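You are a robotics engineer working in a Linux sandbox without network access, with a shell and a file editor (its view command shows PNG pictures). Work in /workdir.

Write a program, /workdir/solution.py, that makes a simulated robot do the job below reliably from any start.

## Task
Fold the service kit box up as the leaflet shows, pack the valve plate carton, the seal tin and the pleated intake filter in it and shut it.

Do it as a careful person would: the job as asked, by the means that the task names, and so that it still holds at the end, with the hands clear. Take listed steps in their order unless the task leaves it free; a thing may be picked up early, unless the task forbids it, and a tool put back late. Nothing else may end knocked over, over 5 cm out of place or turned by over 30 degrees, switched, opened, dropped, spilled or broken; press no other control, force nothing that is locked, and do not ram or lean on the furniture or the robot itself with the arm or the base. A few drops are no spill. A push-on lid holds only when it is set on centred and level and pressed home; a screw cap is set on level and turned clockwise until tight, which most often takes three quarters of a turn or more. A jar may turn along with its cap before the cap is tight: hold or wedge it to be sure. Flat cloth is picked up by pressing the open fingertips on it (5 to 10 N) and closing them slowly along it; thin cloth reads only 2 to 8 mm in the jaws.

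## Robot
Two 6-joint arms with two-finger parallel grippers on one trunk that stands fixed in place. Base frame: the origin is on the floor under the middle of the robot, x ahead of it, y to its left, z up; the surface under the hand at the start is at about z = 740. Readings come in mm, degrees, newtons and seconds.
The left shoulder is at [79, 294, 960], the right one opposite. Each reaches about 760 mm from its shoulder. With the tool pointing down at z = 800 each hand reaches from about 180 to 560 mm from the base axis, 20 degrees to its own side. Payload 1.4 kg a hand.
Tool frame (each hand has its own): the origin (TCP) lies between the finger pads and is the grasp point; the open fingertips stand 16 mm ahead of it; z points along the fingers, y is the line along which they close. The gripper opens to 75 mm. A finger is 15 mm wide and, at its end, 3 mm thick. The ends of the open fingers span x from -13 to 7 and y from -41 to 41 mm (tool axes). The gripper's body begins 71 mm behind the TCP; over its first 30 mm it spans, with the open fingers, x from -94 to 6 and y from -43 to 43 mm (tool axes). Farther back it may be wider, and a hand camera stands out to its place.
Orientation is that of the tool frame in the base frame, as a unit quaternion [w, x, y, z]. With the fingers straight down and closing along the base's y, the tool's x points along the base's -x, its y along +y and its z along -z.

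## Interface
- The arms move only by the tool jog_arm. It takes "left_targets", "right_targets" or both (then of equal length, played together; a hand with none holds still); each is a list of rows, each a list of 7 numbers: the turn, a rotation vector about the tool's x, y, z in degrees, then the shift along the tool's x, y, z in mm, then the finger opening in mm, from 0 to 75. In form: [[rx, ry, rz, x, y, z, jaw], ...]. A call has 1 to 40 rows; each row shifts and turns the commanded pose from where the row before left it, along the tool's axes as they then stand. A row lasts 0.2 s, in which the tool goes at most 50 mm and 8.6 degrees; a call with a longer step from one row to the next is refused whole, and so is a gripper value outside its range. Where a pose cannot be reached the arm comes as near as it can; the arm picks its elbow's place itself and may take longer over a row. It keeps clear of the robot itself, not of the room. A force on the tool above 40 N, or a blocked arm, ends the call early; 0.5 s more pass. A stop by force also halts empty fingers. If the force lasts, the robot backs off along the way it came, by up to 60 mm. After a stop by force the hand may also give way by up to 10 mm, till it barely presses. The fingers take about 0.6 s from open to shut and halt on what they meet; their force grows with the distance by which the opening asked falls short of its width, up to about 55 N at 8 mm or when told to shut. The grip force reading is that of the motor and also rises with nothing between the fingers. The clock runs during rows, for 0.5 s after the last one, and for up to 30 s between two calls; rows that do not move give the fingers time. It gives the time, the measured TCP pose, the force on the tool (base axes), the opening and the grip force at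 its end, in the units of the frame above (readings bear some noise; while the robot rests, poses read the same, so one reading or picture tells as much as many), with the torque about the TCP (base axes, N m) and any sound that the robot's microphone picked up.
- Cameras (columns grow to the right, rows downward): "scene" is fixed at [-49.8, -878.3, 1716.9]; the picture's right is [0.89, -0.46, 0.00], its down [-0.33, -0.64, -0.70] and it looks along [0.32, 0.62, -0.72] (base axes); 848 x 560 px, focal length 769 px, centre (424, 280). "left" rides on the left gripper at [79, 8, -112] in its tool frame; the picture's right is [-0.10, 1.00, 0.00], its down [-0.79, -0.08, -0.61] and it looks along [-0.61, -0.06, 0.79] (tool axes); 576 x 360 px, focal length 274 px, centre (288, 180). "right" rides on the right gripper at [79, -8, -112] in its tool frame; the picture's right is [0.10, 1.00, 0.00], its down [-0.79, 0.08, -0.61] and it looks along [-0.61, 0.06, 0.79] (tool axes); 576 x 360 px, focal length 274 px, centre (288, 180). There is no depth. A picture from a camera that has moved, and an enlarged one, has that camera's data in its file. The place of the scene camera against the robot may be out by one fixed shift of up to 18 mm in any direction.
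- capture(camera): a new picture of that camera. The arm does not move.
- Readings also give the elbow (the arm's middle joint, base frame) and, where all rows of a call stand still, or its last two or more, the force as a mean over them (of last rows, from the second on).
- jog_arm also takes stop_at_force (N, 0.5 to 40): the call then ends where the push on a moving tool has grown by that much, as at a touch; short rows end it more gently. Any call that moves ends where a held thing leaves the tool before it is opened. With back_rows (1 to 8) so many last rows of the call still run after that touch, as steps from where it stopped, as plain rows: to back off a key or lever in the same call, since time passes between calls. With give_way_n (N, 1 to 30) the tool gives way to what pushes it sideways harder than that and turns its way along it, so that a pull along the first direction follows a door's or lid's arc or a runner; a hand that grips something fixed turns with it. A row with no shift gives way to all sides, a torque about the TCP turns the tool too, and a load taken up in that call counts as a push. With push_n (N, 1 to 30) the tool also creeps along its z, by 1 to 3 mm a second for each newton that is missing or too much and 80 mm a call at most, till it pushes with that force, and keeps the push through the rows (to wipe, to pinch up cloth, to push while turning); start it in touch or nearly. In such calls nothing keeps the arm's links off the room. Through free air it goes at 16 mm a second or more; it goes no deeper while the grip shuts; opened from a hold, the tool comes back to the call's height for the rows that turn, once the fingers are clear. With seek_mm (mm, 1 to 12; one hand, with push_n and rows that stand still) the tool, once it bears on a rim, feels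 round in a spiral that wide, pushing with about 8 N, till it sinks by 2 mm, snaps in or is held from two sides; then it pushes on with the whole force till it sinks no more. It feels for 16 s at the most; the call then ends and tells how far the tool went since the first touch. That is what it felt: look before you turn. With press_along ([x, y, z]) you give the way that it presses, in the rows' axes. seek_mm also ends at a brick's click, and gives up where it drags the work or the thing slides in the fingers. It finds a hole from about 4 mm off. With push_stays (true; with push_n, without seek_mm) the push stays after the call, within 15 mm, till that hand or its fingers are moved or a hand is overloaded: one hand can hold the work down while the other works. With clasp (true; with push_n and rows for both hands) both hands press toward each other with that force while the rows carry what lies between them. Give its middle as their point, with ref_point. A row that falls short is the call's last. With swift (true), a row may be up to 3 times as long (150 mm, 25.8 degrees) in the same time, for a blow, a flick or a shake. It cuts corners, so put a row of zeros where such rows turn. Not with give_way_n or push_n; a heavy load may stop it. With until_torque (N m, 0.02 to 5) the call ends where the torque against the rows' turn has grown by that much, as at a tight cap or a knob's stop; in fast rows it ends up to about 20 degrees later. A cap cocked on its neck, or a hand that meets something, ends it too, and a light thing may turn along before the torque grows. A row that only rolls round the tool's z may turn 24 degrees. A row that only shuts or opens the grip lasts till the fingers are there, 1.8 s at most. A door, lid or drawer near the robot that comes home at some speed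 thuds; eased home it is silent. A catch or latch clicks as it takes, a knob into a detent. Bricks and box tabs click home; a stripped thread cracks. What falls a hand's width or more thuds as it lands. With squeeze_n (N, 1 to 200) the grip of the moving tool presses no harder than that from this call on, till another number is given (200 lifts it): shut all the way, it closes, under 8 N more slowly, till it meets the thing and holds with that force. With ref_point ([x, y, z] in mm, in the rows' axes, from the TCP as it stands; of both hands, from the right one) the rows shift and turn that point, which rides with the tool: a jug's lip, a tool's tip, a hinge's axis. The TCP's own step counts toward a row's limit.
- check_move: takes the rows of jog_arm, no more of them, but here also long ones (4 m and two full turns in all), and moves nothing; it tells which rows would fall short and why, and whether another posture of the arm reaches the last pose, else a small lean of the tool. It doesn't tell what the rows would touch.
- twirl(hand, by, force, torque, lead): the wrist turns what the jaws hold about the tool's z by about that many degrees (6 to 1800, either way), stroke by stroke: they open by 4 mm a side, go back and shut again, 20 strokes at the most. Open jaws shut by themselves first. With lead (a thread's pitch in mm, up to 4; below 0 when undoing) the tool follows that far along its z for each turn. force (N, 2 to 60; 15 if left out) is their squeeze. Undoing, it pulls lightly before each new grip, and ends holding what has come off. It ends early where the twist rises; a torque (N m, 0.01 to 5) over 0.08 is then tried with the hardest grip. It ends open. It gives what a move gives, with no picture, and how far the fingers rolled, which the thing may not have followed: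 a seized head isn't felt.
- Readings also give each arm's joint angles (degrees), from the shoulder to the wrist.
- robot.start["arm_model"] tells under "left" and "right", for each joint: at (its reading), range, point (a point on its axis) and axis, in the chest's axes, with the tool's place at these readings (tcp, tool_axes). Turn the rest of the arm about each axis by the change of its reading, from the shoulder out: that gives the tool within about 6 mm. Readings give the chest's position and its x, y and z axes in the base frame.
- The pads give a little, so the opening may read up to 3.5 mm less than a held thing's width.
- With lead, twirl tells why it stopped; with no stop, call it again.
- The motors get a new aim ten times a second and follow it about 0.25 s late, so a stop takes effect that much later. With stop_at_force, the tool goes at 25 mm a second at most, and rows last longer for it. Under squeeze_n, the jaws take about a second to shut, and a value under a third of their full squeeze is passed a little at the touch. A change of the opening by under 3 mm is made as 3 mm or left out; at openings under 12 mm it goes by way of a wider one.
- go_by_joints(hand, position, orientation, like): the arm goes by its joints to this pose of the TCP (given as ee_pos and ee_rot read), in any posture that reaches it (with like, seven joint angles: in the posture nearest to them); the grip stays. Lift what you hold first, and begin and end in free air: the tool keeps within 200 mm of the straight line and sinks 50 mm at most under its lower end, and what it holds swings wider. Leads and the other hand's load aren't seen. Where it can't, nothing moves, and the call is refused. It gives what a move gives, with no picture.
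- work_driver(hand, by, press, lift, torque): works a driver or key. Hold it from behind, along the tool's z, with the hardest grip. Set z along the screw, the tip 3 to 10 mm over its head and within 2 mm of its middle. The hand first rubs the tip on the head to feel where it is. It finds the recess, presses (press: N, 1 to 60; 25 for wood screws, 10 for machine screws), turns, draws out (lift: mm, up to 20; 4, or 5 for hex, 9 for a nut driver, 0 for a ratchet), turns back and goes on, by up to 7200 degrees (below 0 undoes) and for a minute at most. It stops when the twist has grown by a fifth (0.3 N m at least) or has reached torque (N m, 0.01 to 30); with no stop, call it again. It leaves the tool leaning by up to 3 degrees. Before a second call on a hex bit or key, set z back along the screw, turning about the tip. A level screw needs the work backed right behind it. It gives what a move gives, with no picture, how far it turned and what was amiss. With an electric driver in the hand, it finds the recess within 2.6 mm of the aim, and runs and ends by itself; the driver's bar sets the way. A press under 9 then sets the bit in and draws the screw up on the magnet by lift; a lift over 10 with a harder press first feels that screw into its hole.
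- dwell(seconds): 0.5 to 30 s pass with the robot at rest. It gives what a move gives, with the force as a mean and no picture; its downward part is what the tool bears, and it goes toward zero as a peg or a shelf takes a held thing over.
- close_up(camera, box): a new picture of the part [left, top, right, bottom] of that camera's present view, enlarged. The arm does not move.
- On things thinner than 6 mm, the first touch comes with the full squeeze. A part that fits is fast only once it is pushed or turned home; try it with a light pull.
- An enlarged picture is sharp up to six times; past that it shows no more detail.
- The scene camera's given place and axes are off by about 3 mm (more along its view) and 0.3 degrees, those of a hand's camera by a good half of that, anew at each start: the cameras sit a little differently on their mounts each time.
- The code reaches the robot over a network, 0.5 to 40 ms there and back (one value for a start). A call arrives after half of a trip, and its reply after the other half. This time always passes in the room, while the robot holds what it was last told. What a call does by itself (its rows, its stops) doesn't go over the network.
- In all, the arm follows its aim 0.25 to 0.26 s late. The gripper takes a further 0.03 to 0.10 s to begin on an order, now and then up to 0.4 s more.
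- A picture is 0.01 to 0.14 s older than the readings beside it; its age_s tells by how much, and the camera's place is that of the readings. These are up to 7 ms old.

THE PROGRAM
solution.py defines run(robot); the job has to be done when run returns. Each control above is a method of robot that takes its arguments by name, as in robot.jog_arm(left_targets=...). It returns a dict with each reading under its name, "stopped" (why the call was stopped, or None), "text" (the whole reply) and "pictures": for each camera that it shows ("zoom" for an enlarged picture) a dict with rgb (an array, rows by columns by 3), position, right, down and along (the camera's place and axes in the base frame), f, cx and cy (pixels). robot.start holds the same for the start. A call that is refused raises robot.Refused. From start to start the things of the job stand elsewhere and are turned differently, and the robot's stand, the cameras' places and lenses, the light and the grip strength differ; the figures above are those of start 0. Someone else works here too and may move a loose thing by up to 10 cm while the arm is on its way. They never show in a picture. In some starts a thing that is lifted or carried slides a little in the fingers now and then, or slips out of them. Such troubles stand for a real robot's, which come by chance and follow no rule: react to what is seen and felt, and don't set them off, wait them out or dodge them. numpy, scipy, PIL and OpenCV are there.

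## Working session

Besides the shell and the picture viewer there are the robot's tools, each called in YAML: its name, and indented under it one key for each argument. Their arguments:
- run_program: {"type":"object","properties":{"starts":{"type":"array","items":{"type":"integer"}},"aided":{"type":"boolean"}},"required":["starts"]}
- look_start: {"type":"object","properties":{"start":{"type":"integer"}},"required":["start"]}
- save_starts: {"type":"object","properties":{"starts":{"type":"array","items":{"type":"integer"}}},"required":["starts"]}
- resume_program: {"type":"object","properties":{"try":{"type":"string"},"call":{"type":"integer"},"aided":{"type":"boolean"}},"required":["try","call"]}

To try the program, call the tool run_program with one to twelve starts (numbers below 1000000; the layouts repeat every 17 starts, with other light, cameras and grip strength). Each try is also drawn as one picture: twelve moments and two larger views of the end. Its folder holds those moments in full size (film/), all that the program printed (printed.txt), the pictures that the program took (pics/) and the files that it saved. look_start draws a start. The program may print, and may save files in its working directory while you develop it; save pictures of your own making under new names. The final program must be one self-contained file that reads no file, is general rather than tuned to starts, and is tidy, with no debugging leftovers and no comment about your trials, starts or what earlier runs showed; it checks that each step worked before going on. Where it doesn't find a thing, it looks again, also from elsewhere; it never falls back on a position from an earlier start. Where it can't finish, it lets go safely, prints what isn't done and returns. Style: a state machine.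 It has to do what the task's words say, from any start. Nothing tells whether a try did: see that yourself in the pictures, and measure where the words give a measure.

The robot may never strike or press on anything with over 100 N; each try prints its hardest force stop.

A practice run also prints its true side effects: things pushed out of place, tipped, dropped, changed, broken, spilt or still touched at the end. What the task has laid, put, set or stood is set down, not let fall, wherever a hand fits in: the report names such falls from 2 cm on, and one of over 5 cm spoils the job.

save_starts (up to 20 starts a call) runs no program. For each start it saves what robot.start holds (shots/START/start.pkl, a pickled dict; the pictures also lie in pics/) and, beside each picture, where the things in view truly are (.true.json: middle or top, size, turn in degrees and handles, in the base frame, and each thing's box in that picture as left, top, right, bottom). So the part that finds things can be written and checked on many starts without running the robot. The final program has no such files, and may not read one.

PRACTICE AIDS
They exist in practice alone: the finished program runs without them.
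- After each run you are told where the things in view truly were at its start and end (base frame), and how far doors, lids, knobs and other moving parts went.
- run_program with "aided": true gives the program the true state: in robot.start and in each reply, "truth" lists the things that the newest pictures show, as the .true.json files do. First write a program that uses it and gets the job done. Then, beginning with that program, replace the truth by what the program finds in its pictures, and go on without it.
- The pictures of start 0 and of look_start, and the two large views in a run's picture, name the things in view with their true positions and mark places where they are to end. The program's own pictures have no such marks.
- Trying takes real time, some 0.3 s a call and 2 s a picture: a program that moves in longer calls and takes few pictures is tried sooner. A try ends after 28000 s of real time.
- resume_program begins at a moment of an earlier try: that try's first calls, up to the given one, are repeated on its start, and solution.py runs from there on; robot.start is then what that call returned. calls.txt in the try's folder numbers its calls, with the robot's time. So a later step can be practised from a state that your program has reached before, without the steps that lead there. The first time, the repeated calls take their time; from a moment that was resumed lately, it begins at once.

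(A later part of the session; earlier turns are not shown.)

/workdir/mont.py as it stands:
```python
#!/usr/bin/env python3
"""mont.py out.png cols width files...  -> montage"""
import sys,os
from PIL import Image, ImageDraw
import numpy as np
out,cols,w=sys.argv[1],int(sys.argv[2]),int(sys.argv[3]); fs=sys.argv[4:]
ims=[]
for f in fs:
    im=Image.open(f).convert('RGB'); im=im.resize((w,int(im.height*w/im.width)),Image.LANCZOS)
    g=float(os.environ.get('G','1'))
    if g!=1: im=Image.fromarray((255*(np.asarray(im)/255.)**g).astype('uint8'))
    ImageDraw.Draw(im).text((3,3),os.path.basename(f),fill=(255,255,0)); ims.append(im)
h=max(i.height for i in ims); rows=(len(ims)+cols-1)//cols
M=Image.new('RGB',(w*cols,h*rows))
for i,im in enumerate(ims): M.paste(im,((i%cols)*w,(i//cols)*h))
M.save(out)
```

run_program:
  starts: [6,7,5,10,11,13]
  aided: true

```text
start 6: the program ran to its end; ended at 543 s after 340 calls; force stops 1, the hardest at 40 N; side effects: none; picture: runs/077_start6/film.png
truly, at the start (base frame, mm): service kit box middle [384.0, -87.0, 741.0], turned 168.0 degrees; valve plate carton middle [414.0, -471.0, 749.0], turned 103.0 degrees; service kit box inside top [383.0, -89.0, 743.0], turned 168.0 degrees; seal tin middle [338.0, 272.0, 750.0], turned 96.0 degrees; pleated intake filter middle [457.0, 211.0, 751.0], turned 125.0 degrees; service kit box lid middle [345.0, -270.0, 741.0], turned to 0.0 degrees (shut 90.0, open 0.0); service kit box back wall middle [364.0, -181.0, 741.0], turned to -0.0 degrees (shut 90.0, open 0.0); service kit box right front ear middle [295.0, 31.0, 741.0], turned to -0.0 degrees (shut 90.0, open 0.0); service kit box right lid wing middle [247.0, -252.0, 741.0], turned to 0.0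 degrees (shut 90.0, open 0.0); service kit box right back ear middle [256.0, -158.0, 741.0], turned to 0.0 degrees (shut 90.0, open 0.0); service kit box inner wall middle [414.0, 60.0, 741.0], turned to 0.0 degrees (shut 90.0, open 0.0); service kit box wall top middle [409.0, 33.0, 741.0], turned to -0.0 degrees (shut 90.0, open 0.0); service kit box lid flap middle [328.0, -354.0, 741.0], turned to 0.0 degrees (shut 90.0, open 0.0); service kit box left lid wing middle [443.0, -293.0, 741.0], turned to 0.0 degrees (shut 90.0, open 0.0); service kit box front wall middle [403.0, 7.0, 741.0], turned to -0.0 degrees (shut 90.0, open 0.0); service kit box left back ear middle [472.0, -203.0, 741.0], turned to 0.0 degrees (shut 90.0, open 0.0)
truly, at the end (base frame, mm): service kit box middle [385.0, -26.0, 742.0], turned 177.0 degrees; valve plate carton middle [414.0, -471.0, 749.0], turned 103.0 degrees; service kit box inside top [385.0, -28.0, 743.0], turned 177.0 degrees; seal tin middle [338.0, 272.0, 750.0], turned 96.0 degrees; pleated intake filter middle [457.0, 211.0, 751.0], turned 125.0 degrees; service kit box lid flap middle [371.0, -298.0, 742.0], turned to 0.0 degrees (shut 90.0, open 0.0); service kit box right lid wing middle [275.0, -210.0, 742.0], turned to 0.2 degrees (shut 90.0, open 0.0); service kit box lid middle [375.0, -212.0, 742.0], turned to 0.0 degrees (shut 90.0, open 0.0); service kit box left lid wing middle [475.0, -220.0, 742.0], turned to 0.2 degrees (shut 90.0, open 0.0); service kit box back wall middle [380.0, -122.0, 741.0], turned to -0.0 degrees (shut 90.0, open 0.0); service kit box right back ear middle [317.0, -91.0, 770.0], turned to 89.9 degrees (shut 90.0, open 0.0); service kit box wall top middle [390.0, 79.0,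 780.0], turned to 38.0 degrees (shut 90.0, open 0.0); service kit box left back ear middle [447.0, -98.0, 771.0], turned to 89.3 degrees (shut 90.0, open 0.0); service kit box inner wall middle [389.0, 60.0, 796.0], turned to 61.2 degrees (shut 90.0, open 0.0); service kit box right front ear middle [325.0, 51.0, 771.0], turned to 79.3 degrees (shut 90.0, open 0.0); service kit box front wall middle [389.0, 62.0, 759.0], turned to 46.3 degrees (shut 90.0, open 0.0)
truly, parts that move: service kit box lid turns from 90 (shut) to 0 (open) degrees: 0 at the start, -0.2 to 0.9 on the way, 0 at the end; service kit box back wall turns from 90 (shut) to 0 (open) degrees: -0 at the start, -1.2 to 0.7 on the way, -0 at the end; service kit box right front ear turns from 90 (shut) to 0 (open) degrees: -0 at the start, -3.5 to 137.6 on the way, 79.3 at the end; service kit box right lid wing turns from 90 (shut) to 0 (open) degrees: 0 at the start, 0 to 0.2 on the way, 0.2 at the end; service kit box right back ear turns from 90 (shut) to 0 (open) degrees: 0 at the start, -3.5 to 155.4 on the way, 89.9 at the end; service kit box inner wall turns from 90 (shut) to 0 (open) degrees: 0 at the start, 0 to 111 on the way, 61.2 at the end; service kit box wall top turns from 90 (shut) to 0 (open) degrees: -0 at the start, -0 to 107.9 on the way, 38 at the end; service kit box lid flap turns from 90 (shut) to 0 (open) degrees: 0 at the start, 0 to 0 on the way, 0 at the end
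roll failed: stopped in row 6 (left hand): the force on the tool passed its limit at 40 N (the readings are from after the stop); the commanded pose is now the measured one
roll failed: the right hand does not get to the box
roll failed: the right hand does not get to the box
roll failed: the right hand does not get to the box
roll failed: the right hand does not get to the box
roll failed: the right hand does not get to the box
roll failed: the right hand does not get to the box
Not done: no success with roll - the box is not shut; not packed: carton, tin, filter
end: calls 340 clock 543.2 states 21

start 7: the program ran to its end; ended at 845 s after 552 calls; force stops 0; side effects: none; picture: runs/077_start7/film.png
truly, at the start (base frame, mm): service kit box middle [354.0, -6.0, 741.0], turned 158.0 degrees; valve plate carton middle [268.0, -383.0, 749.0], turned -140.0 degrees; service kit box inside top [354.0, -8.0, 743.0], turned 158.0 degrees; seal tin middle [272.0, 253.0, 750.0], turned 45.0 degrees; pleated intake filter middle [493.0, 283.0, 751.0], turned -54.0 degrees; service kit box right front ear middle [289.0, 126.0, 741.0], turned to -0.0 degrees (shut 90.0, open 0.0); service kit box right back ear middle [216.0, -52.0, 741.0], turned to 0.0 degrees (shut 90.0, open 0.0); service kit box back wall middle [318.0, -94.0, 741.0], turned to -0.0 degrees (shut 90.0, open 0.0); service kit box right lid wing middle [189.0, -143.0, 741.0], turned to 0.0 degrees (shut 90.0, open 0.0); service kit box front wall middle [391.0, 82.0, 741.0], turned to -0.0 degrees (shut 90.0, open 0.0); service kit box wall top middle [401.0, 108.0, 741.0], turned to -0.0 degrees (shut 90.0, open 0.0); service kit box right side middle [252.0, 36.0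, 741.0], turned to 0.0 degrees (shut 90.0, open 0.0); service kit box lid middle [283.0, -178.0, 741.0], turned to -0.0 degrees (shut 90.0, open 0.0); service kit box inner wall middle [412.0, 133.0, 741.0], turned to 0.0 degrees (shut 90.0, open 0.0); service kit box left back ear middle [420.0, -136.0, 741.0], turned to 0.0 degrees (shut 90.0, open 0.0); service kit box lid flap middle [250.0, -258.0, 741.0], turned to 0.0 degrees (shut 90.0, open 0.0)
truly, at the end (base frame, mm): service kit box middle [376.0, -24.0, 741.0], turned 178.0 degrees; valve plate carton middle [317.0, -398.0, 749.0], turned -174.0 degrees; service kit box inside top [376.0, -25.0, 743.0], turned 178.0 degrees; pleated intake filter middle [493.0, 283.0, 751.0], turned -54.0 degrees; service kit box lid flap middle [365.0, -296.0, 742.0], turned to 0.1 degrees (shut 90.0, open 0.0); service kit box right lid wing middle [268.0, -209.0, 742.0], turned to 0.2 degrees (shut 90.0, open 0.0); service kit box lid middle [368.0, -210.0, 742.0], turned to -0.2 degrees (shut 90.0, open 0.0); service kit box left lid wing middle [468.0, -217.0, 742.0], turned to 0.2 degrees (shut 90.0, open 0.0); service kit box right back ear middle [307.0, -89.0, 771.0], turned to 89.7 degrees (shut 90.0, open 0.0); service kit box back wall middle [372.0, -119.0, 742.0], turned to 0.2 degrees (shut 90.0, open 0.0); service kit box wall top middle [380.0, 76.0, 784.0], turned to 43.6 degrees (shut 90.0, open 0.0); service kit box left back ear middle [440.0, -95.0, 772.0], turned to 89.4 degrees (shut 90.0, open 0.0); service kit box inner wall middle [379.0, 54.0, 797.0], turned to 56.8 degrees (shut 90.0, open 0.0); service kit box front wall middle [380.0, 62.0, 761.0], turned to 53.3 degrees (shut 90.0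, open 0.0); service kit box right side middle [284.0, -20.0, 765.0], turned to 76.6 degrees (shut 90.0, open 0.0); service kit box left front ear middle [444.0, 47.0, 772.0], turned to 79.3 degrees (shut 90.0, open 0.0)
truly, parts that move: service kit box right front ear turns from 90 (shut) to 0 (open) degrees: -0 at the start, -1.1 to 137.5 on the way, 79.2 at the end; service kit box right back ear turns from 90 (shut) to 0 (open) degrees: 0 at the start, -1.1 to 155.3 on the way, 89.7 at the end; service kit box back wall turns from 90 (shut) to 0 (open) degrees: -0 at the start, -1.3 to 4.8 on the way, 0.2 at the end; service kit box right lid wing turns from 90 (shut) to 0 (open) degrees: 0 at the start, 0 to 0.2 on the way, 0.2 at the end; service kit box front wall turns from 90 (shut) to 0 (open) degrees: -0 at the start, -0 to 93 on the way, 53.3 at the end; service kit box wall top turns from 90 (shut) to 0 (open) degrees: -0 at the start, -0 to 109.6 on the way, 43.6 at the end; service kit box right side turns from 90 (shut) to 0 (open) degrees: 0 at the start, 0 to 134.8 on the way, 76.6 at the end; service kit box lid turns from 90 (shut) to 0 (open) degrees: -0 at the start, -0.2 to 1 on the way, -0.2 at the end
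roll failed: the tabs are not in their slots
roll failed: the box is not to be seen
roll failed: the box is not to be seen
curl failed: the left hand does not get to the box
curl failed: the left hand does not get to the box
curl failed: the left hand does not get to the box
roll failed: the tabs are not in their slots
roll failed: the tabs are not in their slots
roll failed: the tabs are not in their slots
roll failed: the tabs are not in their slots
Not done: no success with roll - the box is not shut; not packed: carton, tin, filter
end: calls 552 clock 845.1 states 26

start 5: the program ran to its end; ended at 729 s after 458 calls; force stops 0; side effects: none; picture: runs/077_start5/film.png
truly, at the start (base frame, mm): service kit box middle [403.0, 43.0, 741.0], turned 177.0 degrees; valve plate carton middle [317.0, -491.0, 749.0], turned -99.0 degrees; service kit box inside top [403.0, 41.0, 743.0], turned 177.0 degrees; seal tin middle [386.0, 296.0, 750.0], turned 155.0 degrees; pleated intake filter middle [474.0, 399.0, 751.0], turned 150.0 degrees; service kit box right back ear middle [288.0, -46.0, 741.0], turned to 0.0 degrees (shut 90.0, open 0.0); service kit box right lid wing middle [293.0, -140.0, 741.0], turned to 0.0 degrees (shut 90.0, open 0.0); service kit box back wall middle [398.0, -53.0, 741.0], turned to -0.0 degrees (shut 90.0, open 0.0); service kit box lid middle [393.0, -143.0, 741.0], turned to -0.0 degrees (shut 90.0, open 0.0); service kit box right front ear middle [298.0, 147.0, 741.0], turned to -0.0 degrees (shut 90.0, open 0.0); service kit box inner wall middle [411.0, 193.0, 741.0], turned to 0.0 degrees (shut 90.0, open 0.0); service kit box wall top middle [410.0, 166.0, 741.0], turned to -0.0 degrees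 (shut 90.0, open 0.0); service kit box right side middle [293.0, 49.0, 741.0], turned to 0.0 degrees (shut 90.0, open 0.0); service kit box front wall middle [408.0, 139.0, 741.0], turned to -0.0 degrees (shut 90.0, open 0.0); service kit box lid flap middle [388.0, -229.0, 741.0], turned to 0.0 degrees (shut 90.0, open 0.0); service kit box left lid wing middle [493.0, -151.0, 741.0], turned to 0.0 degrees (shut 90.0, open 0.0)
truly, at the end (base frame, mm): service kit box middle [385.0, -6.0, 741.0], turned -178.0 degrees; valve plate carton middle [317.0, -491.0, 749.0], turned -99.0 degrees; service kit box inside top [385.0, -8.0, 743.0], turned -178.0 degrees; seal tin middle [386.0, 296.0, 750.0], turned 155.0 degrees; pleated intake filter middle [474.0, 399.0, 751.0], turned 150.0 degrees; service kit box lid flap middle [393.0, -278.0, 742.0], turned to 0.0 degrees (shut 90.0, open 0.0); service kit box right lid wing middle [290.0, -198.0, 742.0], turned to 0.2 degrees (shut 90.0, open 0.0); service kit box lid middle [390.0, -192.0, 742.0], turned to -0.2 degrees (shut 90.0, open 0.0); service kit box left lid wing middle [490.0, -192.0, 742.0], turned to 0.2 degrees (shut 90.0, open 0.0); service kit box right back ear middle [321.0, -76.0, 771.0], turned to 89.3 degrees (shut 90.0, open 0.0); service kit box back wall middle [387.0, -102.0, 742.0], turned to 0.1 degrees (shut 90.0, open 0.0); service kit box wall top middle [382.0, 93.0, 783.0], turned to 61.9 degrees (shut 90.0, open 0.0); service kit box inner wall middle [382.0, 78.0, 806.0], turned to 9.4 degrees (shut 90.0, open 0.0); service kit box right front ear middle [318.0, 66.0, 772.0], turned to 79.2 degrees (shut 90.0, open 0.0); service kit box left back ear middle [454.0, -72.0, 772.0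], turned to 89.3 degrees (shut 90.0, open 0.0); service kit box front wall middle [382.0, 80.0, 761.0], turned to 53.5 degrees (shut 90.0, open 0.0)
truly, parts that move: service kit box right back ear turns from 90 (shut) to 0 (open) degrees: 0 at the start, -1.3 to 154.6 on the way, 89.3 at the end; service kit box right lid wing turns from 90 (shut) to 0 (open) degrees: 0 at the start, 0 to 0.2 on the way, 0.2 at the end; service kit box back wall turns from 90 (shut) to 0 (open) degrees: -0 at the start, -1.3 to 0.8 on the way, 0.1 at the end; service kit box lid turns from 90 (shut) to 0 (open) degrees: -0 at the start, -0.2 to 1 on the way, -0.2 at the end; service kit box right front ear turns from 90 (shut) to 0 (open) degrees: -0 at the start, -1.3 to 137.5 on the way, 79.2 at the end; service kit box inner wall turns from 90 (shut) to 0 (open) degrees: 0 at the start, 0 to 20.8 on the way, 9.4 at the end; service kit box wall top turns from 90 (shut) to 0 (open) degrees: -0 at the start, -0 to 108.9 on the way, 61.9 at the end; service kit box right side turns from 90 (shut) to 0 (open) degrees: 0 at the start, 0 to 134.9 on the way, 76.6 at the end
roll failed: the tabs are not in their slots
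roll failed: the tabs are not in their slots
roll failed: the tabs are not in their slots
roll failed: the tabs are not in their slots
roll failed: the tabs are not in their slots
roll failed: the tabs are not in their slots
roll failed: the tabs are not in their slots
Not done: no success with roll - the box is not shut; not packed: carton, tin, filter
end: calls 458 clock 729.4 states 21

start 10: the program ran to its end; ended at 498 s after 395 calls; force stops 0; side effects: none; picture: runs/077_start10/film.png
truly, at the start (base frame, mm): service kit box middle [280.0, -128.0, 741.0], turned -179.0 degrees; valve plate carton middle [223.0, -487.0, 749.0], turned 178.0 degrees; service kit box inside top [281.0, -129.0, 743.0], turned -179.0 degrees; seal tin middle [355.0, 180.0, 750.0], turned 101.0 degrees; pleated intake filter middle [445.0, 178.0, 751.0], turned -106.0 degrees; service kit box inner wall middle [279.0, 23.0, 741.0], turned to 0.0 degrees (shut 90.0, open 0.0); service kit box lid middle [283.0, -314.0, 741.0], turned to -0.0 degrees (shut 90.0, open 0.0); service kit box wall top middle [279.0, -4.0, 741.0], turned to -0.0 degrees (shut 90.0, open 0.0); service kit box back wall middle [282.0, -223.0, 741.0], turned to -0.0 degrees (shut 90.0, open 0.0); service kit box front wall middle [279.0, -32.0, 741.0], turned to -0.0 degrees (shut 90.0, open 0.0); service kit box left lid wing middle [383.0, -315.0, 741.0], turned to 0.0 degrees (shut 90.0, open 0.0); service kit box right lid wing middle [183.0, -318.0, 741.0], turned to 0.0 degrees (shut 90.0, open 0.0); service kit box left back ear middle [392.0, -221.0, 741.0], turned to 0.0 degrees (shut 90.0, open 0.0); service kit box lid flap middle [284.0, -400.0, 741.0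], turned to 0.0 degrees (shut 90.0, open 0.0); service kit box left front ear middle [390.0, -29.0, 741.0], turned to -0.0 degrees (shut 90.0, open 0.0); service kit box left side middle [391.0, -126.0, 741.0], turned to 0.0 degrees (shut 90.0, open 0.0)
truly, at the end (base frame, mm): service kit box middle [249.0, -132.0, 741.0], turned 165.0 degrees; valve plate carton middle [274.0, -498.0, 749.0], turned -179.0 degrees; service kit box inside top [249.0, -134.0, 743.0], turned 165.0 degrees; seal tin middle [349.0, 243.0, 750.0], turned 41.0 degrees; pleated intake filter middle [446.0, 241.0, 751.0], turned -87.0 degrees; service kit box left lid wing middle [297.0, -341.0, 742.0], turned to 0.0 degrees (shut 90.0, open 0.0); service kit box left back ear middle [323.0, -251.0, 760.0], turned to 0.1 degrees (shut 90.0, open 0.0); service kit box lid middle [201.0, -312.0, 742.0], turned to -0.0 degrees (shut 90.0, open 0.0); service kit box lid flap middle [178.0, -395.0, 742.0], turned to 0.0 degrees (shut 90.0, open 0.0); service kit box back wall middle [224.0, -225.0, 742.0], turned to 0.0 degrees (shut 90.0, open 0.0); service kit box left side middle [348.0, -159.0, 760.0], turned to 50.4 degrees (shut 90.0, open 0.0); service kit box right lid wing middle [103.0, -289.0, 742.0], turned to 0.0 degrees (shut 90.0, open 0.0); service kit box right back ear middle [118.0, -195.0, 742.0], turned to 0.1 degrees (shut 90.0, open 0.0); service kit box left front ear middle [373.0, -65.0, 760.0], turned to -1.2 degrees (shut 90.0, open 0.0); service kit box right side middle [142.0, -103.0, 742.0], turned to 0.2 degrees (shut 90.0, open 0.0); service kit box front wall middle [274.0, -40.0, 742.0], turned to 0.1 degrees (shut 90.0, open 0.0)
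truly, parts that move: service kit box inner wall turns from 90 (shut) to 0 (open) degrees: 0 at the start, 0 to 0 on the way, -0 at the end; service kit box lid turns from 90 (shut) to 0 (open) degrees: -0 at the start, -0.2 to 0.1 on the way, -0 at the end; service kit box wall top turns from 90 (shut) to 0 (open) degrees: -0 at the start, -0 to -0 on the way, -0 at the end; service kit box back wall turns from 90 (shut) to 0 (open) degrees: -0 at the start, -0 to 0.2 on the way, 0 at the end; service kit box front wall turns from 90 (shut) to 0 (open) degrees: -0 at the start, -0 to 0.1 on the way, 0.1 at the end; service kit box left lid wing turns from 90 (shut) to 0 (open) degrees: 0 at the start, 0 to 0 on the way, 0 at the end; service kit box right lid wing turns from 90 (shut) to 0 (open) degrees: 0 at the start, 0 to 0 on the way, 0 at the end; service kit box left back ear turns from 90 (shut) to 0 (open) degrees: 0 at the start, 0 to 0.1 on the way, 0.1 at the end
Not done: no success with fold side- right - the box is not shut; not packed: carton, tin, filter
end: calls 395 clock 498.4 states 13

start 11: the program ran to its end; ended at 792 s after 500 calls; force stops 1, the hardest at 40 N; side effects: none; picture: runs/077_start11/film.png
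truly, at the start (base frame, mm): service kit box middle [397.0, -147.0, 741.0], turned -31.0 degrees; valve plate carton middle [313.0, -492.0, 749.0], turned -112.0 degrees; service kit box inside top [398.0, -145.0, 743.0], turned -31.0 degrees; seal tin middle [488.0, 253.0, 750.0], turned -161.0 degrees; pleated intake filter middle [261.0, 148.0, 751.0], turned -36.0 degrees; service kit box front wall middle [348.0, -229.0, 741.0], turned to -0.0 degrees (shut 90.0, open 0.0); service kit box wall top middle [334.0, -253.0, 741.0], turned to -0.0 degrees (shut 90.0, open 0.0); service kit box inner wall middle [321.0, -276.0, 741.0], turned to 0.0 degrees (shut 90.0, open 0.0); service kit box left lid wing middle [408.0, 67.0, 741.0], turned to 0.0 degrees (shut 90.0, open 0.0); service kit box left back ear middle [351.0, -8.0, 741.0], turned to 0.0 degrees (shut 90.0, open 0.0); service kit box right front ear middle [442.0, -287.0, 741.0], turned to -0.0 degrees (shut 90.0, open 0.0); service kit box left front ear middle [253.0, -174.0, 741.0], turned to -0.0 degrees (shut 90.0, open 0.0); service kit box right side middle [492.0, -203.0, 741.0], turned to 0.0 degrees (shut 90.0, open 0.0); service kit box left side middle [302.0, -90.0, 741.0], turned to 0.0 degrees (shut 90.0, open 0.0); service kit box lid middle [493.0, 13.0, 741.0], turned to 0.0 degrees (shut 90.0, open 0.0); service kit box back wall middle [446.0, -64.0, 741.0], turned to -0.0 degrees (shut 90.0, open 0.0)
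truly, at the end (base frame, mm): service kit box middle [372.0, 21.0, 741.0], turned 6.0 degrees; valve plate carton middle [313.0, -492.0, 749.0], turned -112.0 degrees; service kit box inside top [372.0, 22.0, 743.0], turned 6.0 degrees; seal tin middle [580.0, 280.0, 750.0], turned -61.0 degrees; pleated intake filter middle [440.0, 379.0, 751.0], turned 53.0 degrees; service kit box lid flap middle [343.0, 291.0, 742.0], turned to 0.0 degrees (shut 90.0, open 0.0); service kit box left lid wing middle [252.0, 198.0, 742.0], turned to 0.2 degrees (shut 90.0, open 0.0); service kit box lid middle [352.0, 206.0, 742.0], turned to -0.0 degrees (shut 90.0, open 0.0); service kit box right lid wing middle [451.0, 220.0, 742.0], turned to 0.2 degrees (shut 90.0, open 0.0); service kit box back wall middle [362.0, 116.0, 742.0], turned to 0.0 degrees (shut 90.0, open 0.0); service kit box left back ear middle [300.0, 82.0, 771.0], turned to 89.3 degrees (shut 90.0, open 0.0); service kit box wall top middle [384.0, -80.0, 783.0], turned to 36.9 degrees (shut 90.0, open 0.0); service kit box left front ear middle [317.0, -60.0, 771.0], turned to 79.4 degrees (shut 90.0, open 0.0); service kit box right back ear middle [430.0, 95.0, 771.0], turned to 91.4 degrees (shut 90.0, open 0.0); service kit box inner wall middle [381.0, -59.0, 796.0], turned to 65.9 degrees (shut 90.0, open 0.0); service kit box front wall middle [382.0, -65.0, 761.0], turned to 52.0 degrees (shut 90.0, open 0.0)
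truly, parts that move: service kit box front wall turns from 90 (shut) to 0 (open) degrees: -0 at the start, -0 to 92.3 on the way, 52 at the end; service kit box wall top turns from 90 (shut) to 0 (open) degrees: -0 at the start, -0 to 106.4 on the way, 36.9 at the end; service kit box inner wall turns from 90 (shut) to 0 (open) degrees: 0 at the start, 0 to 113.5 on the way, 65.9 at the end; service kit box left lid wing turns from 90 (shut) to 0 (open) degrees: 0 at the start, 0 to 0.2 on the way, 0.2 at the end; service kit box left back ear turns from 90 (shut) to 0 (open) degrees: 0 at the start, -2.6 to 155 on the way, 89.3 at the end; service kit box right front ear turns from 90 (shut) to 0 (open) degrees: -0 at the start, -1.1 to 137.4 on the way, 79.1 at the end; service kit box left front ear turns from 90 (shut) to 0 (open) degrees: -0 at the start, -2.6 to 137.9 on the way, 79.4 at the end; service kit box right side turns from 90 (shut) to 0 (open) degrees: 0 at the start, 0 to 134.4 on the way, 76.7 at the end
roll failed: stopped in row 4 (left hand): the force on the tool passed its limit at 40 N (the readings are from after the stop); the commanded pose is now the measured one
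roll failed: the right hand does not get to the box
seat failed: the box is not to be seen
seat failed: the box is not to be seen
roll failed: the box is not to be seen
roll failed: the box is not to be seen
roll failed: the box is not to be seen
Not done: no success with roll - the box is not shut; not packed: carton, tin, filter
end: calls 500 clock 792.0 states 26

start 13: the program ran to its end; ended at 954 s after 609 calls; force stops 0; side effects: none; picture: runs/077_start13/film.png
truly, at the start (base frame, mm): service kit box middle [315.0, -67.0, 741.0], turned -6.0 degrees; valve plate carton middle [510.0, -363.0, 749.0], turned -6.0 degrees; service kit box inside top [315.0, -66.0, 743.0], turned -6.0 degrees; seal tin middle [539.0, 183.0, 750.0], turned -40.0 degrees; pleated intake filter middle [357.0, 286.0, 751.0], turned 142.0 degrees; service kit box lid middle [336.0, 118.0, 741.0], turned to 0.0 degrees (shut 90.0, open 0.0); service kit box front wall middle [305.0, -163.0, 741.0], turned to -0.0 degrees (shut 90.0, open 0.0); service kit box right front ear middle [414.0, -176.0, 741.0], turned to -0.0 degrees (shut 90.0, open 0.0); service kit box wall top middle [302.0, -190.0, 741.0], turned to -0.0 degrees (shut 90.0, open 0.0); service kit box back wall middle [326.0, 28.0, 741.0], turned to -0.0 degrees (shut 90.0, open 0.0); service kit box inner wall middle [299.0, -217.0, 741.0], turned to 0.0 degrees (shut 90.0, open 0.0); service kit box left lid wing middle [236.0, 132.0, 741.0], turned to 0.0 degrees (shut 90.0, open 0.0); service kit box right side middle [425.0, -79.0, 741.0], turned to 0.0 degrees (shut 90.0, open 0.0); service kit box lid flap middle [345.0, 203.0, 741.0], turned to 0.0 degrees (shut 90.0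, open 0.0); service kit box right lid wing middle [435.0, 110.0, 741.0], turned to 0.0 degrees (shut 90.0, open 0.0); service kit box left back ear middle [216.0, 39.0, 741.0], turned to 0.0 degrees (shut 90.0, open 0.0)
truly, at the end (base frame, mm): service kit box middle [381.0, 27.0, 741.0], turned 0.0 degrees; valve plate carton middle [510.0, -363.0, 749.0], turned -6.0 degrees; service kit box inside top [381.0, 28.0, 743.0], turned 0.0 degrees; seal tin middle [541.0, 183.0, 750.0], turned -41.0 degrees; pleated intake filter middle [354.0, 393.0, 751.0], turned 161.0 degrees; service kit box lid flap middle [381.0, 299.0, 742.0], turned to 0.2 degrees (shut 90.0, open 0.0); service kit box left lid wing middle [281.0, 216.0, 742.0], turned to 0.3 degrees (shut 90.0, open 0.0); service kit box lid middle [381.0, 213.0, 742.0], turned to -0.1 degrees (shut 90.0, open 0.0); service kit box right lid wing middle [481.0, 216.0, 742.0], turned to 0.3 degrees (shut 90.0, open 0.0); service kit box left back ear middle [315.0, 95.0, 771.0], turned to 89.3 degrees (shut 90.0, open 0.0); service kit box back wall middle [381.0, 122.0, 742.0], turned to 0.1 degrees (shut 90.0, open 0.0); service kit box right back ear middle [448.0, 95.0, 772.0], turned to 89.0 degrees (shut 90.0, open 0.0); service kit box wall top middle [381.0, -74.0, 783.0], turned to 40.2 degrees (shut 90.0, open 0.0); service kit box inner wall middle [381.0, -53.0, 798.0], turned to 58.6 degrees (shut 90.0, open 0.0); service kit box left front ear middle [316.0, -47.0, 772.0], turned to 79.7 degrees (shut 90.0, open 0.0); service kit box front wall middle [381.0, -60.0, 761.0], turned to 52.8 degrees (shut 90.0, open 0.0)
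truly, parts that move: service kit box lid turns from 90 (shut) to 0 (open) degrees: 0 at the start, -0.3 to 1.2 on the way, -0.1 at the end; service kit box front wall turns from 90 (shut) to 0 (open) degrees: -0 at the start, -0 to 93.4 on the way, 52.8 at the end; service kit box right front ear turns from 90 (shut) to 0 (open) degrees: -0 at the start, -0.8 to 136.5 on the way, 78.7 at the end; service kit box wall top turns from 90 (shut) to 0 (open) degrees: -0 at the start, -0 to 107.8 on the way, 40.2 at the end; service kit box back wall turns from 90 (shut) to 0 (open) degrees: -0 at the start, -1.5 to 4.4 on the way, 0.1 at the end; service kit box inner wall turns from 90 (shut) to 0 (open) degrees: 0 at the start, 0 to 105.1 on the way, 58.6 at the end; service kit box left lid wing turns from 90 (shut) to 0 (open) degrees: 0 at the start, 0 to 0.4 on the way, 0.3 at the end; service kit box right side turns from 90 (shut) to 0 (open) degrees: 0 at the start, 0 to 131.5 on the way, 74.1 at the end
pry side+ right failed: the box is not to be seen
roll failed: the tabs are not in their slots
roll failed: the tabs are not in their slots
roll failed: the tabs are not in their slots
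roll failed: the tabs are not in their slots
roll failed: the tabs are not in their slots
roll failed: the tabs are not in their slots
roll failed: the tabs are not in their slots
Not done: no success with roll - the box is not shut; not packed: carton, tin, filter
end: calls 609 clock 954.2 states 23
```

```bash
cd /workdir; cat > dev/st.sh <<'E'
#!/bin/bash
# st.sh RUN_START pattern [nth]: the log of the nth state matching pattern
awk -v p="$2" -v n="${3:-1}" '/^== /{on=0; if($0~p && ++k==n) on=1} on' /workdir/runs/$1*/log.txt | cut -c1-${W:-150}
E
chmod +x dev/st.sh; for s in 6 7 5 11 13; do echo "--- $s"; dev/st.sh 077_start$s roll | awk '/roll:14[89]|roll:15|TROUBLE|TEXT|==/' | tail -n +4 | sed -e 's/roll:1//' ; done
```

```text
--- 6
 210 490 l[8,-137,4] e[0,-1,-0] g75 |
 211 493 l[5,-107,24] e[-3,2,2] f[0,3,2] g75 | front=30
 212 496 l[5,-103,30] e[-3,-5,-0] f[0,3,2] g75 | front=38
 213 496 l[6,-90,36] e[-2,-2,1] f[1,4,1] g75 | front=55
 214 496 l[7,-81,38] e[-1,1,1] f[1,5,1] g75 | front=70 side+=76 side-=74 fe+=84 fe-=83
 215 497 l[7,-75,39] e[-1,4,1] f[1,6,0] g75 | front=79 top=58 fe+=88 fe-=90
 216 498 l[8,-39,41] e[0,4,16] f[0,0,-5] g44 | front=82 top=7 inner=111 side+=86 side-=92 fe-=104
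  TEXT 217 stopped in row 6 (left hand): the force on the tool passed its limit at 40 N 
 217 501 l[8,-60,29] e[0,0,0] g24 | front=89 top=50 inner=102 side-=86 fe-=90
TROUBLE 217 stopped in row 6 (left hand): the force on the tool passed its limit at 40 N (the readings are from after the stop); the commanded pose is
--- 7
 218 490 l[7,-138,4] e[-1,-2,0] g75 |
 220 493 l[6,-106,22] e[-2,3,0] f[0,3,2] g75 | front=31
 221 496 l[7,-102,29] e[-1,-4,-1] f[0,3,2] g75 | front=40
 222 496 l[7,-90,37] e[-1,-2,2] f[0,3,3] g75 | front=57
 223 496 l[8,-81,40] e[0,1,3] f[0,4,2] g75 | front=71 side+=75 fe+=84 fe-=83
 224 497 l[8,-76,41] e[0,3,3] f[0,5,1] g75 | front=78 top=58 side-=73 fe+=89 fe-=90
 225 497 l[8,-75,41] e[0,4,3] f[0,5,1] g75 |
 226 497 l[8,-75,41] e[0,4,3] f[0,6,-0] g75 | front=80 fe+=91 fe-=93
 227 498 l[8,-39,45] e[0,4,20] f[0,0,-5] g52 | front=76 top=87 inner=23 side+=92 side-=92 fe+=105 fe-=109
 228 501 l[8,-62,42] e[0,-1,35] f[0,0,-7] g45 | front=73 top=16 inner=106 side+=90 side-=90 fe+=88 fe-=88
 229 502 l[7,-63,42] e[-1,0,35] g45 lag[0,3,3,-6,1,-0] |
 230 503 grip l[7,-63,43] e[-1,0,36] g45 lag[0,4,2,-6,1,-0] |
 231 504 grip l[7,-63,43] e[-1,0,36] g45 lag[0,4,2,-6,1,-0] |
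 232 505 l[6,-64,43] e[-2,5,35] g45 lag[0,3,2,-5,1,-1] |
 233 507 grip l[6,-64,43] e[-2,5,35] g45 lag[0,3,2,-5,1,-1] |
 234 508 l[6,-63,57] e[-2,6,-33] g45 lag[0,-5,-2,6,1,-1] | front=71 top=12 back=5 box=376,-17,747,176
TROUBLE 234 the tabs are not in their slots
--- 5
 206 490 l[7,-137,4] e[-1,-1,-0] g75 |
 207 493 l[7,-108,22] e[-1,1,0] f[0,3,2] g75 | front=32
 208 496 l[7,-103,28] e[-1,-5,-2] f[0,3,2] g75 | front=41
 209 496 l[8,-89,37] e[0,-1,2] f[0,4,2] g75 | front=61
 210 496 l[8,-79,41] e[0,3,4] f[0,5,2] g75 | front=77 top=58 side+=74 fe+=87 fe-=89
 211 497 l[8,-76,42] e[0,3,4] f[0,5,1] g75 | front=82 top=56 fe+=92 fe-=94
 212 497 l[8,-75,42] e[0,4,4] f[0,6,-1] g75 | front=83 fe+=95 fe-=97
 213 497 l[8,-74,42] e[0,5,4] f[0,7,-2] g75 |
 214 498 l[6,-37,52] e[-2,6,27] f[0,0,-5] g33 | front=91 top=80 inner=10 side+=88 side-=88 fe+=115 fe-=115
 215 501 l[6,-57,50] e[-2,4,43] f[0,0,-7] g28 | top=84 fe+=111 fe-=112
 216 502 l[5,-57,50] e[-3,6,43] g27 lag[0,4,3,-6,2,-1] |
 217 503 grip l[5,-67,51] e[-3,-4,44] g0 lag[0,5,2,-7,1,0] | top=90 inner=3 fe+=92 fe-=94
 218 504 grip l[5,-67,51] e[-3,-4,44] g0 lag[0,5,2,-7,1,0] |
 219 505 l[5,-68,52] e[-3,1,44] g0 lag[0,4,2,-6,1,-0] |
 220 507 grip l[2,-63,39] e[-6,6,31] g36 | top=99 inner=19 side+=91 side-=91
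 221 508 l[5,-70,87] e[-3,-1,-3] g36 | front=52 top=63 inner=7 side+=77 side-=74 fe+=80 fe-=80
TROUBLE 221 the tabs are not in their slots
--- 11
 238 490 r[-9,-138,4] e[-1,-2,-0] g75 |
 242 493 r[-7,-110,24] e[2,-1,2] f[0,3,2] g75 | front=29
 243 496 r[-7,-106,30] e[1,-7,-0] f[0,4,2] g75 | front=37
 244 496 r[-7,-89,38] e[1,-1,3] f[0,5,1] g75 | front=61
 245 496 r[-7,-76,42] e[1,6,5] f[0,6,-0] g75 | front=81 top=56 side+=74 side-=75 fe+=92 fe-=91
 246 497 r[-7,-74,42] e[1,5,4] f[0,7,-2] g75 | front=84 fe+=96 fe-=95
 247 497 r[-7,-72,42] e[1,7,4] f[0,7,-3] g75 | front=87 top=53 fe+=100 fe-=99
 248 497 r[-7,-72,42] e[1,7,4] f[0,8,-5] g75 |
 249 498 r[-8,-42,44] e[0,1,19] f[0,0,-5] g51 | front=74 top=71 inner=46 side+=90 side-=90 fe+=89 fe-=89
 250 501 r[-8,-62,42] e[0,-1,35] f[0,0,-7] g45 | top=15 inner=106
 251 502 r[-7,-63,43] e[1,0,36] g45 lag[0,3,3,-6,0,-0] |
 252 503 grip r[-7,-63,43] e[1,0,36] g45 lag[0,3,3,-6,0,-0] |
 253 504 grip r[-7,-63,43] e[1,0,36] g45 lag[0,3,3,-6,0,-0] |
 254 505 r[-6,-64,43] e[2,5,35] g45 lag[0,2,2,-5,1,-1] |
 255 507 grip r[-7,-63,45] e[1,6,37] g45 lag[-1,3,2,-5,1,-1] |
  TEXT 256 stopped in row 4 (left hand): the force on the tool passed its limit at 40 N 
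 256 508 r[-5,-64,71] e[0,0,0] g35 | front=46 top=31 inner=62 side+=77 side-=77 fe+=79 fe-=79
TROUBLE 256 stopped in row 4 (left hand): the force on the tool passed its limit at 40 N (the readings are from after the stop); the commanded pose is
  TEXT 257 left hand out of reach, : row 9 (row 9: the arm would meet the other arm; short by 29.0 mm and 0.0 degrees)
--- 13
 257 490 r[-10,-137,3] e[-2,-1,-1] g75 |
 261 493 r[-7,-107,24] e[1,2,2] f[0,3,2] g75 | front=32
 262 496 r[-7,-103,29] e[1,-5,-1] f[0,3,2] g75 | front=39
 263 496 r[-8,-91,37] e[0,-3,2] f[0,4,1] g75 | front=58
 264 496 r[-7,-78,42] e[1,4,5] f[0,6,0] g75 | front=78 top=57 side+=72 side-=74 fe+=89 fe-=88
 265 497 r[-8,-74,42] e[0,5,4] f[0,6,-1] g75 | front=83 top=55 fe+=96 fe-=94
 266 497 r[-8,-73,42] e[0,6,4] f[0,7,-3] g75 | front=85 fe+=99 fe-=97
 267 497 r[-8,-72,42] e[0,7,4] f[0,8,-5] g75 | fe+=101 fe-=99
 268 498 r[-9,-40,45] e[-1,3,20] f[0,0,-5] g52 | front=76 top=88 inner=21 side+=91 side-=91
 269 501 r[-9,-62,42] e[-1,-1,35] f[0,0,-7] g46 | front=74 top=18 inner=103 side+=88 side-=88 fe+=88 fe-=88
 270 502 r[-8,-63,43] e[0,0,36] g45 lag[0,3,3,-6,0,-0] |
 271 503 grip r[-8,-63,43] e[0,0,36] g46 lag[0,4,3,-6,0,-0] |
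 272 504 grip r[-8,-63,43] e[0,0,36] g45 lag[0,4,2,-6,0,-0] |
 273 505 r[-7,-64,43] e[1,5,35] g45 lag[0,2,2,-6,1,-0] |
 274 507 grip r[-7,-64,43] e[1,5,35] g45 lag[0,2,2,-6,1,-0] |
 275 508 r[-7,-63,57] e[1,6,-33] g45 lag[-1,-5,-2,6,1,-0] | front=71 top=13 back=4 box=380,8,747,1
TROUBLE 275 the tabs are not in their slots
```

```bash
cd /workdir; dev/st.sh 077_start10 "fold side" | grep -vE "hold:98|park" | sed -e 's/stroke:1/s/' -e 's/ g75//' | head -48; for s in 6 7 5 11 13; do echo "--- $s"; grep "^==" runs/077_start$s/log.txt | head -20 | awk '{printf "%s:%s%s%s ", $2,$4,$5,substr($6,1,1)}'; echo; done
```

```text
== 80 t=113 fold side- right
 81 fold:1309 r[-138,45,65] e[1,3,-3] |
  TEXT 82 left hand out of reach, : row 18 (row 18: the arm would meet the other arm; short by 15.0 mm and 1.0 degrees)
  look 85 l 150/0 box-2,1,-1 side-=12(13)
  TEXT 86 left hand out of reach, : row 1 (row 1: the arm would meet the other arm; short by 7.0 mm and 0.0 degrees)
 89 hold:990 l[11,-30,4] e[3,2,1] f[1,1,-6] g0 |
 90 hold:991 l[12,-31,1] e[4,1,-2] f[2,4,-20] g0 |
 91 fold:1309 r[-134,42,64] e[5,0,-4] |
  look 92 r 115/0 box-3,2,-1
  TEXT 93 right hand out of reach, : row 3 (row 3: the arm would meet the other arm; short by 15.0 mm and 0.0 degrees) the left forearm leant on somet
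 94 s336 l[10,-30,1] e[4,1,-2] f[2,4,-20] g0 |
 95 s336 r[-142,41,1] e[-1,-1,-4] |
 99 s339 r[-130,42,0] e[3,0,-5] f[5,0,-1] |
 100 s343 r[-124,42,13] e[3,0,-8] f[6,0,2] | side-=29
 101 s343 r[-121,42,18] e[1,0,-9] f[6,0,1] | side-=36
 102 s343 r[-116,42,24] e[1,0,-8] f[5,0,1] | side-=45
 103 s343 r[-111,42,29] e[0,0,-7] f[5,0,0] | side-=54
 104 s343 r[-103,42,34] e[-2,0,-7] f[5,0,-0] | side-=65
 105 s343 r[-95,42,37] e[0,0,-5] f[4,0,0] | side-=76 fe-=-3
 106 s349 wait |
 107 s353 r[-130,43,59] e[4,1,-11] | side-=39
  look 108 r 111/0 box-3,4,-1 side-=38(39)
 109 s336 r[-134,40,12] e[-1,-2,-3] |
 113 s339 r[-121,43,6] e[4,1,-9] f[1,0,0] |
 114 s343 r[-102,42,18] e[10,0,-8] f[4,0,0] | side-=64
 115 s343 r[-90,42,22] e[3,0,-11] f[5,0,0] | side-=79 fe-=-8
 116 s343 r[-86,45,22] e[-4,3,-11] f[5,0,0] | box=277,-129,741,179
 117 s343 r[-85,45,22] e[-6,3,-11] f[6,0,-0] |
 118 s343 r[-84,45,22] e[-5,3,-10] f[7,0,-0] |
 119 s343 r[-80,47,22] e[-1,5,-10] f[8,0,-1] | side-=81 box=274,-130,741,178
 120 s343 r[-81,48,22] e[-8,6,-8] f[6,0,-2] |
 121 s343 r[-79,48,22] e[-8,6,-7] f[7,0,-2] |
 122 s343 r[-78,48,22] e[-6,6,-8] f[8,0,-3] |
 123 s343 r[-77,48,21] e[-7,6,-7] f[7,0,-3] |
 124 s343 r[-78,49,21] e[-9,7,-6] f[7,0,-4] |
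 125 s343 r[-78,48,21] e[-9,6,-6] f[7,0,-4] |
 126 s343 r[-77,49,21] e[-9,7,-6] f[7,0,-4] |
 127 s343 r[-77,49,21] e[-8,7,-6] f[7,0,-4] |
 128 s349 wait |
 129 s353 r[-117,40,62] e[-1,-2,-8] | side-=47 fe-=-1
  look 130 r 113/0 box-1,4,-1 side-=47(47)
--- 6
0:survey 6:pryside-r 27:foldside-r 57:foldside-r 67:dragside-r 76:pryside+r 94:foldside+r 125:turn_earback- 140:turn_earback1 148:turn_earfront- 163:turn_earfront1 171:rock 186:curl 200:roll 226:roll 246:roll 264:roll 282:roll 300:roll 318:roll 
--- 7
0:survey 6:move_asidecartoni 28:pryside-r 47:foldside-r 76:dragside-r 85:pryside+r 105:foldside+l 133:turn_earback- 148:turn_earback1 156:turn_earfront- 171:turn_earfront1 179:rock 194:curl 208:roll 255:roll 274:roll 293:curl 317:curl 341:curl 362:foldside+l 
--- 5
0:survey 6:pryside+r 25:foldside+r 53:dragside+l 62:pryside-r 81:foldside-r 112:turn_earback- 127:turn_earback1 135:turn_earfront- 150:turn_earfront1 158:rock 173:curl 187:dragside-r 196:roll 230:roll 267:roll 304:roll 341:roll 380:roll 417:roll 
--- 11
0:survey 6:move_asidetini 23:move_asidefilteri 39:pryside+r 59:foldside+r 91:dragside+r 100:pryside-r 120:foldside-l 153:turn_earback1 168:turn_earback- 176:turn_earfront1 191:turn_earfront- 199:rock 214:curl 228:roll 267:roll 289:roll 317:seat 336:roll 364:seat 
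--- 13
0:survey 18:move_asidefilteri 33:pryside+r 58:pryside+r 79:foldside+r 109:dragside+l 118:pryside-l 138:foldside-r 172:turn_earback1 187:turn_earback- 195:turn_earfront1 210:turn_earfront- 218:rock 233:curl 247:roll 296:roll 345:roll 394:roll 443:roll 492:roll 
```

```bash
cd /workdir; grep -h "TEXT" runs/077_start10/log.txt | cut -c1-330 | head -5; grep -h "TEXT" runs/077_start{5,6,7,11,13}/log.txt | grep -v heard | cut -c1-200 | head -30; ls runs/077_start10/film; python mont.py v/a.png 2 700 runs/077_start10/film/0[34]* runs/077_start6/film/0[89]*
```

```text
  TEXT 82 left hand out of reach, : row 18 (row 18: the arm would meet the other arm; short by 15.0 mm and 1.0 degrees)
  TEXT 86 left hand out of reach, : row 1 (row 1: the arm would meet the other arm; short by 7.0 mm and 0.0 degrees)
  TEXT 93 right hand out of reach, : row 3 (row 3: the arm would meet the other arm; short by 15.0 mm and 0.0 degrees) the left forearm leant on something, up to 8 N
  TEXT 217 stopped in row 6 (left hand): the force on the tool passed its limit at 40 N 
  TEXT 256 stopped in row 4 (left hand): the force on the tool passed its limit at 40 N 
  TEXT 257 left hand out of reach, : row 9 (row 9: the arm would meet the other arm; short by 29.0 mm and 0.0 degrees)
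00_0s.png
01_28s.png
02_53s.png
03_78s.png
04_103s.png
05_133s.png
06_176s.png
07_218s.png
08_272s.png
09_336s.png
10_414s.png
11_498s.png
```

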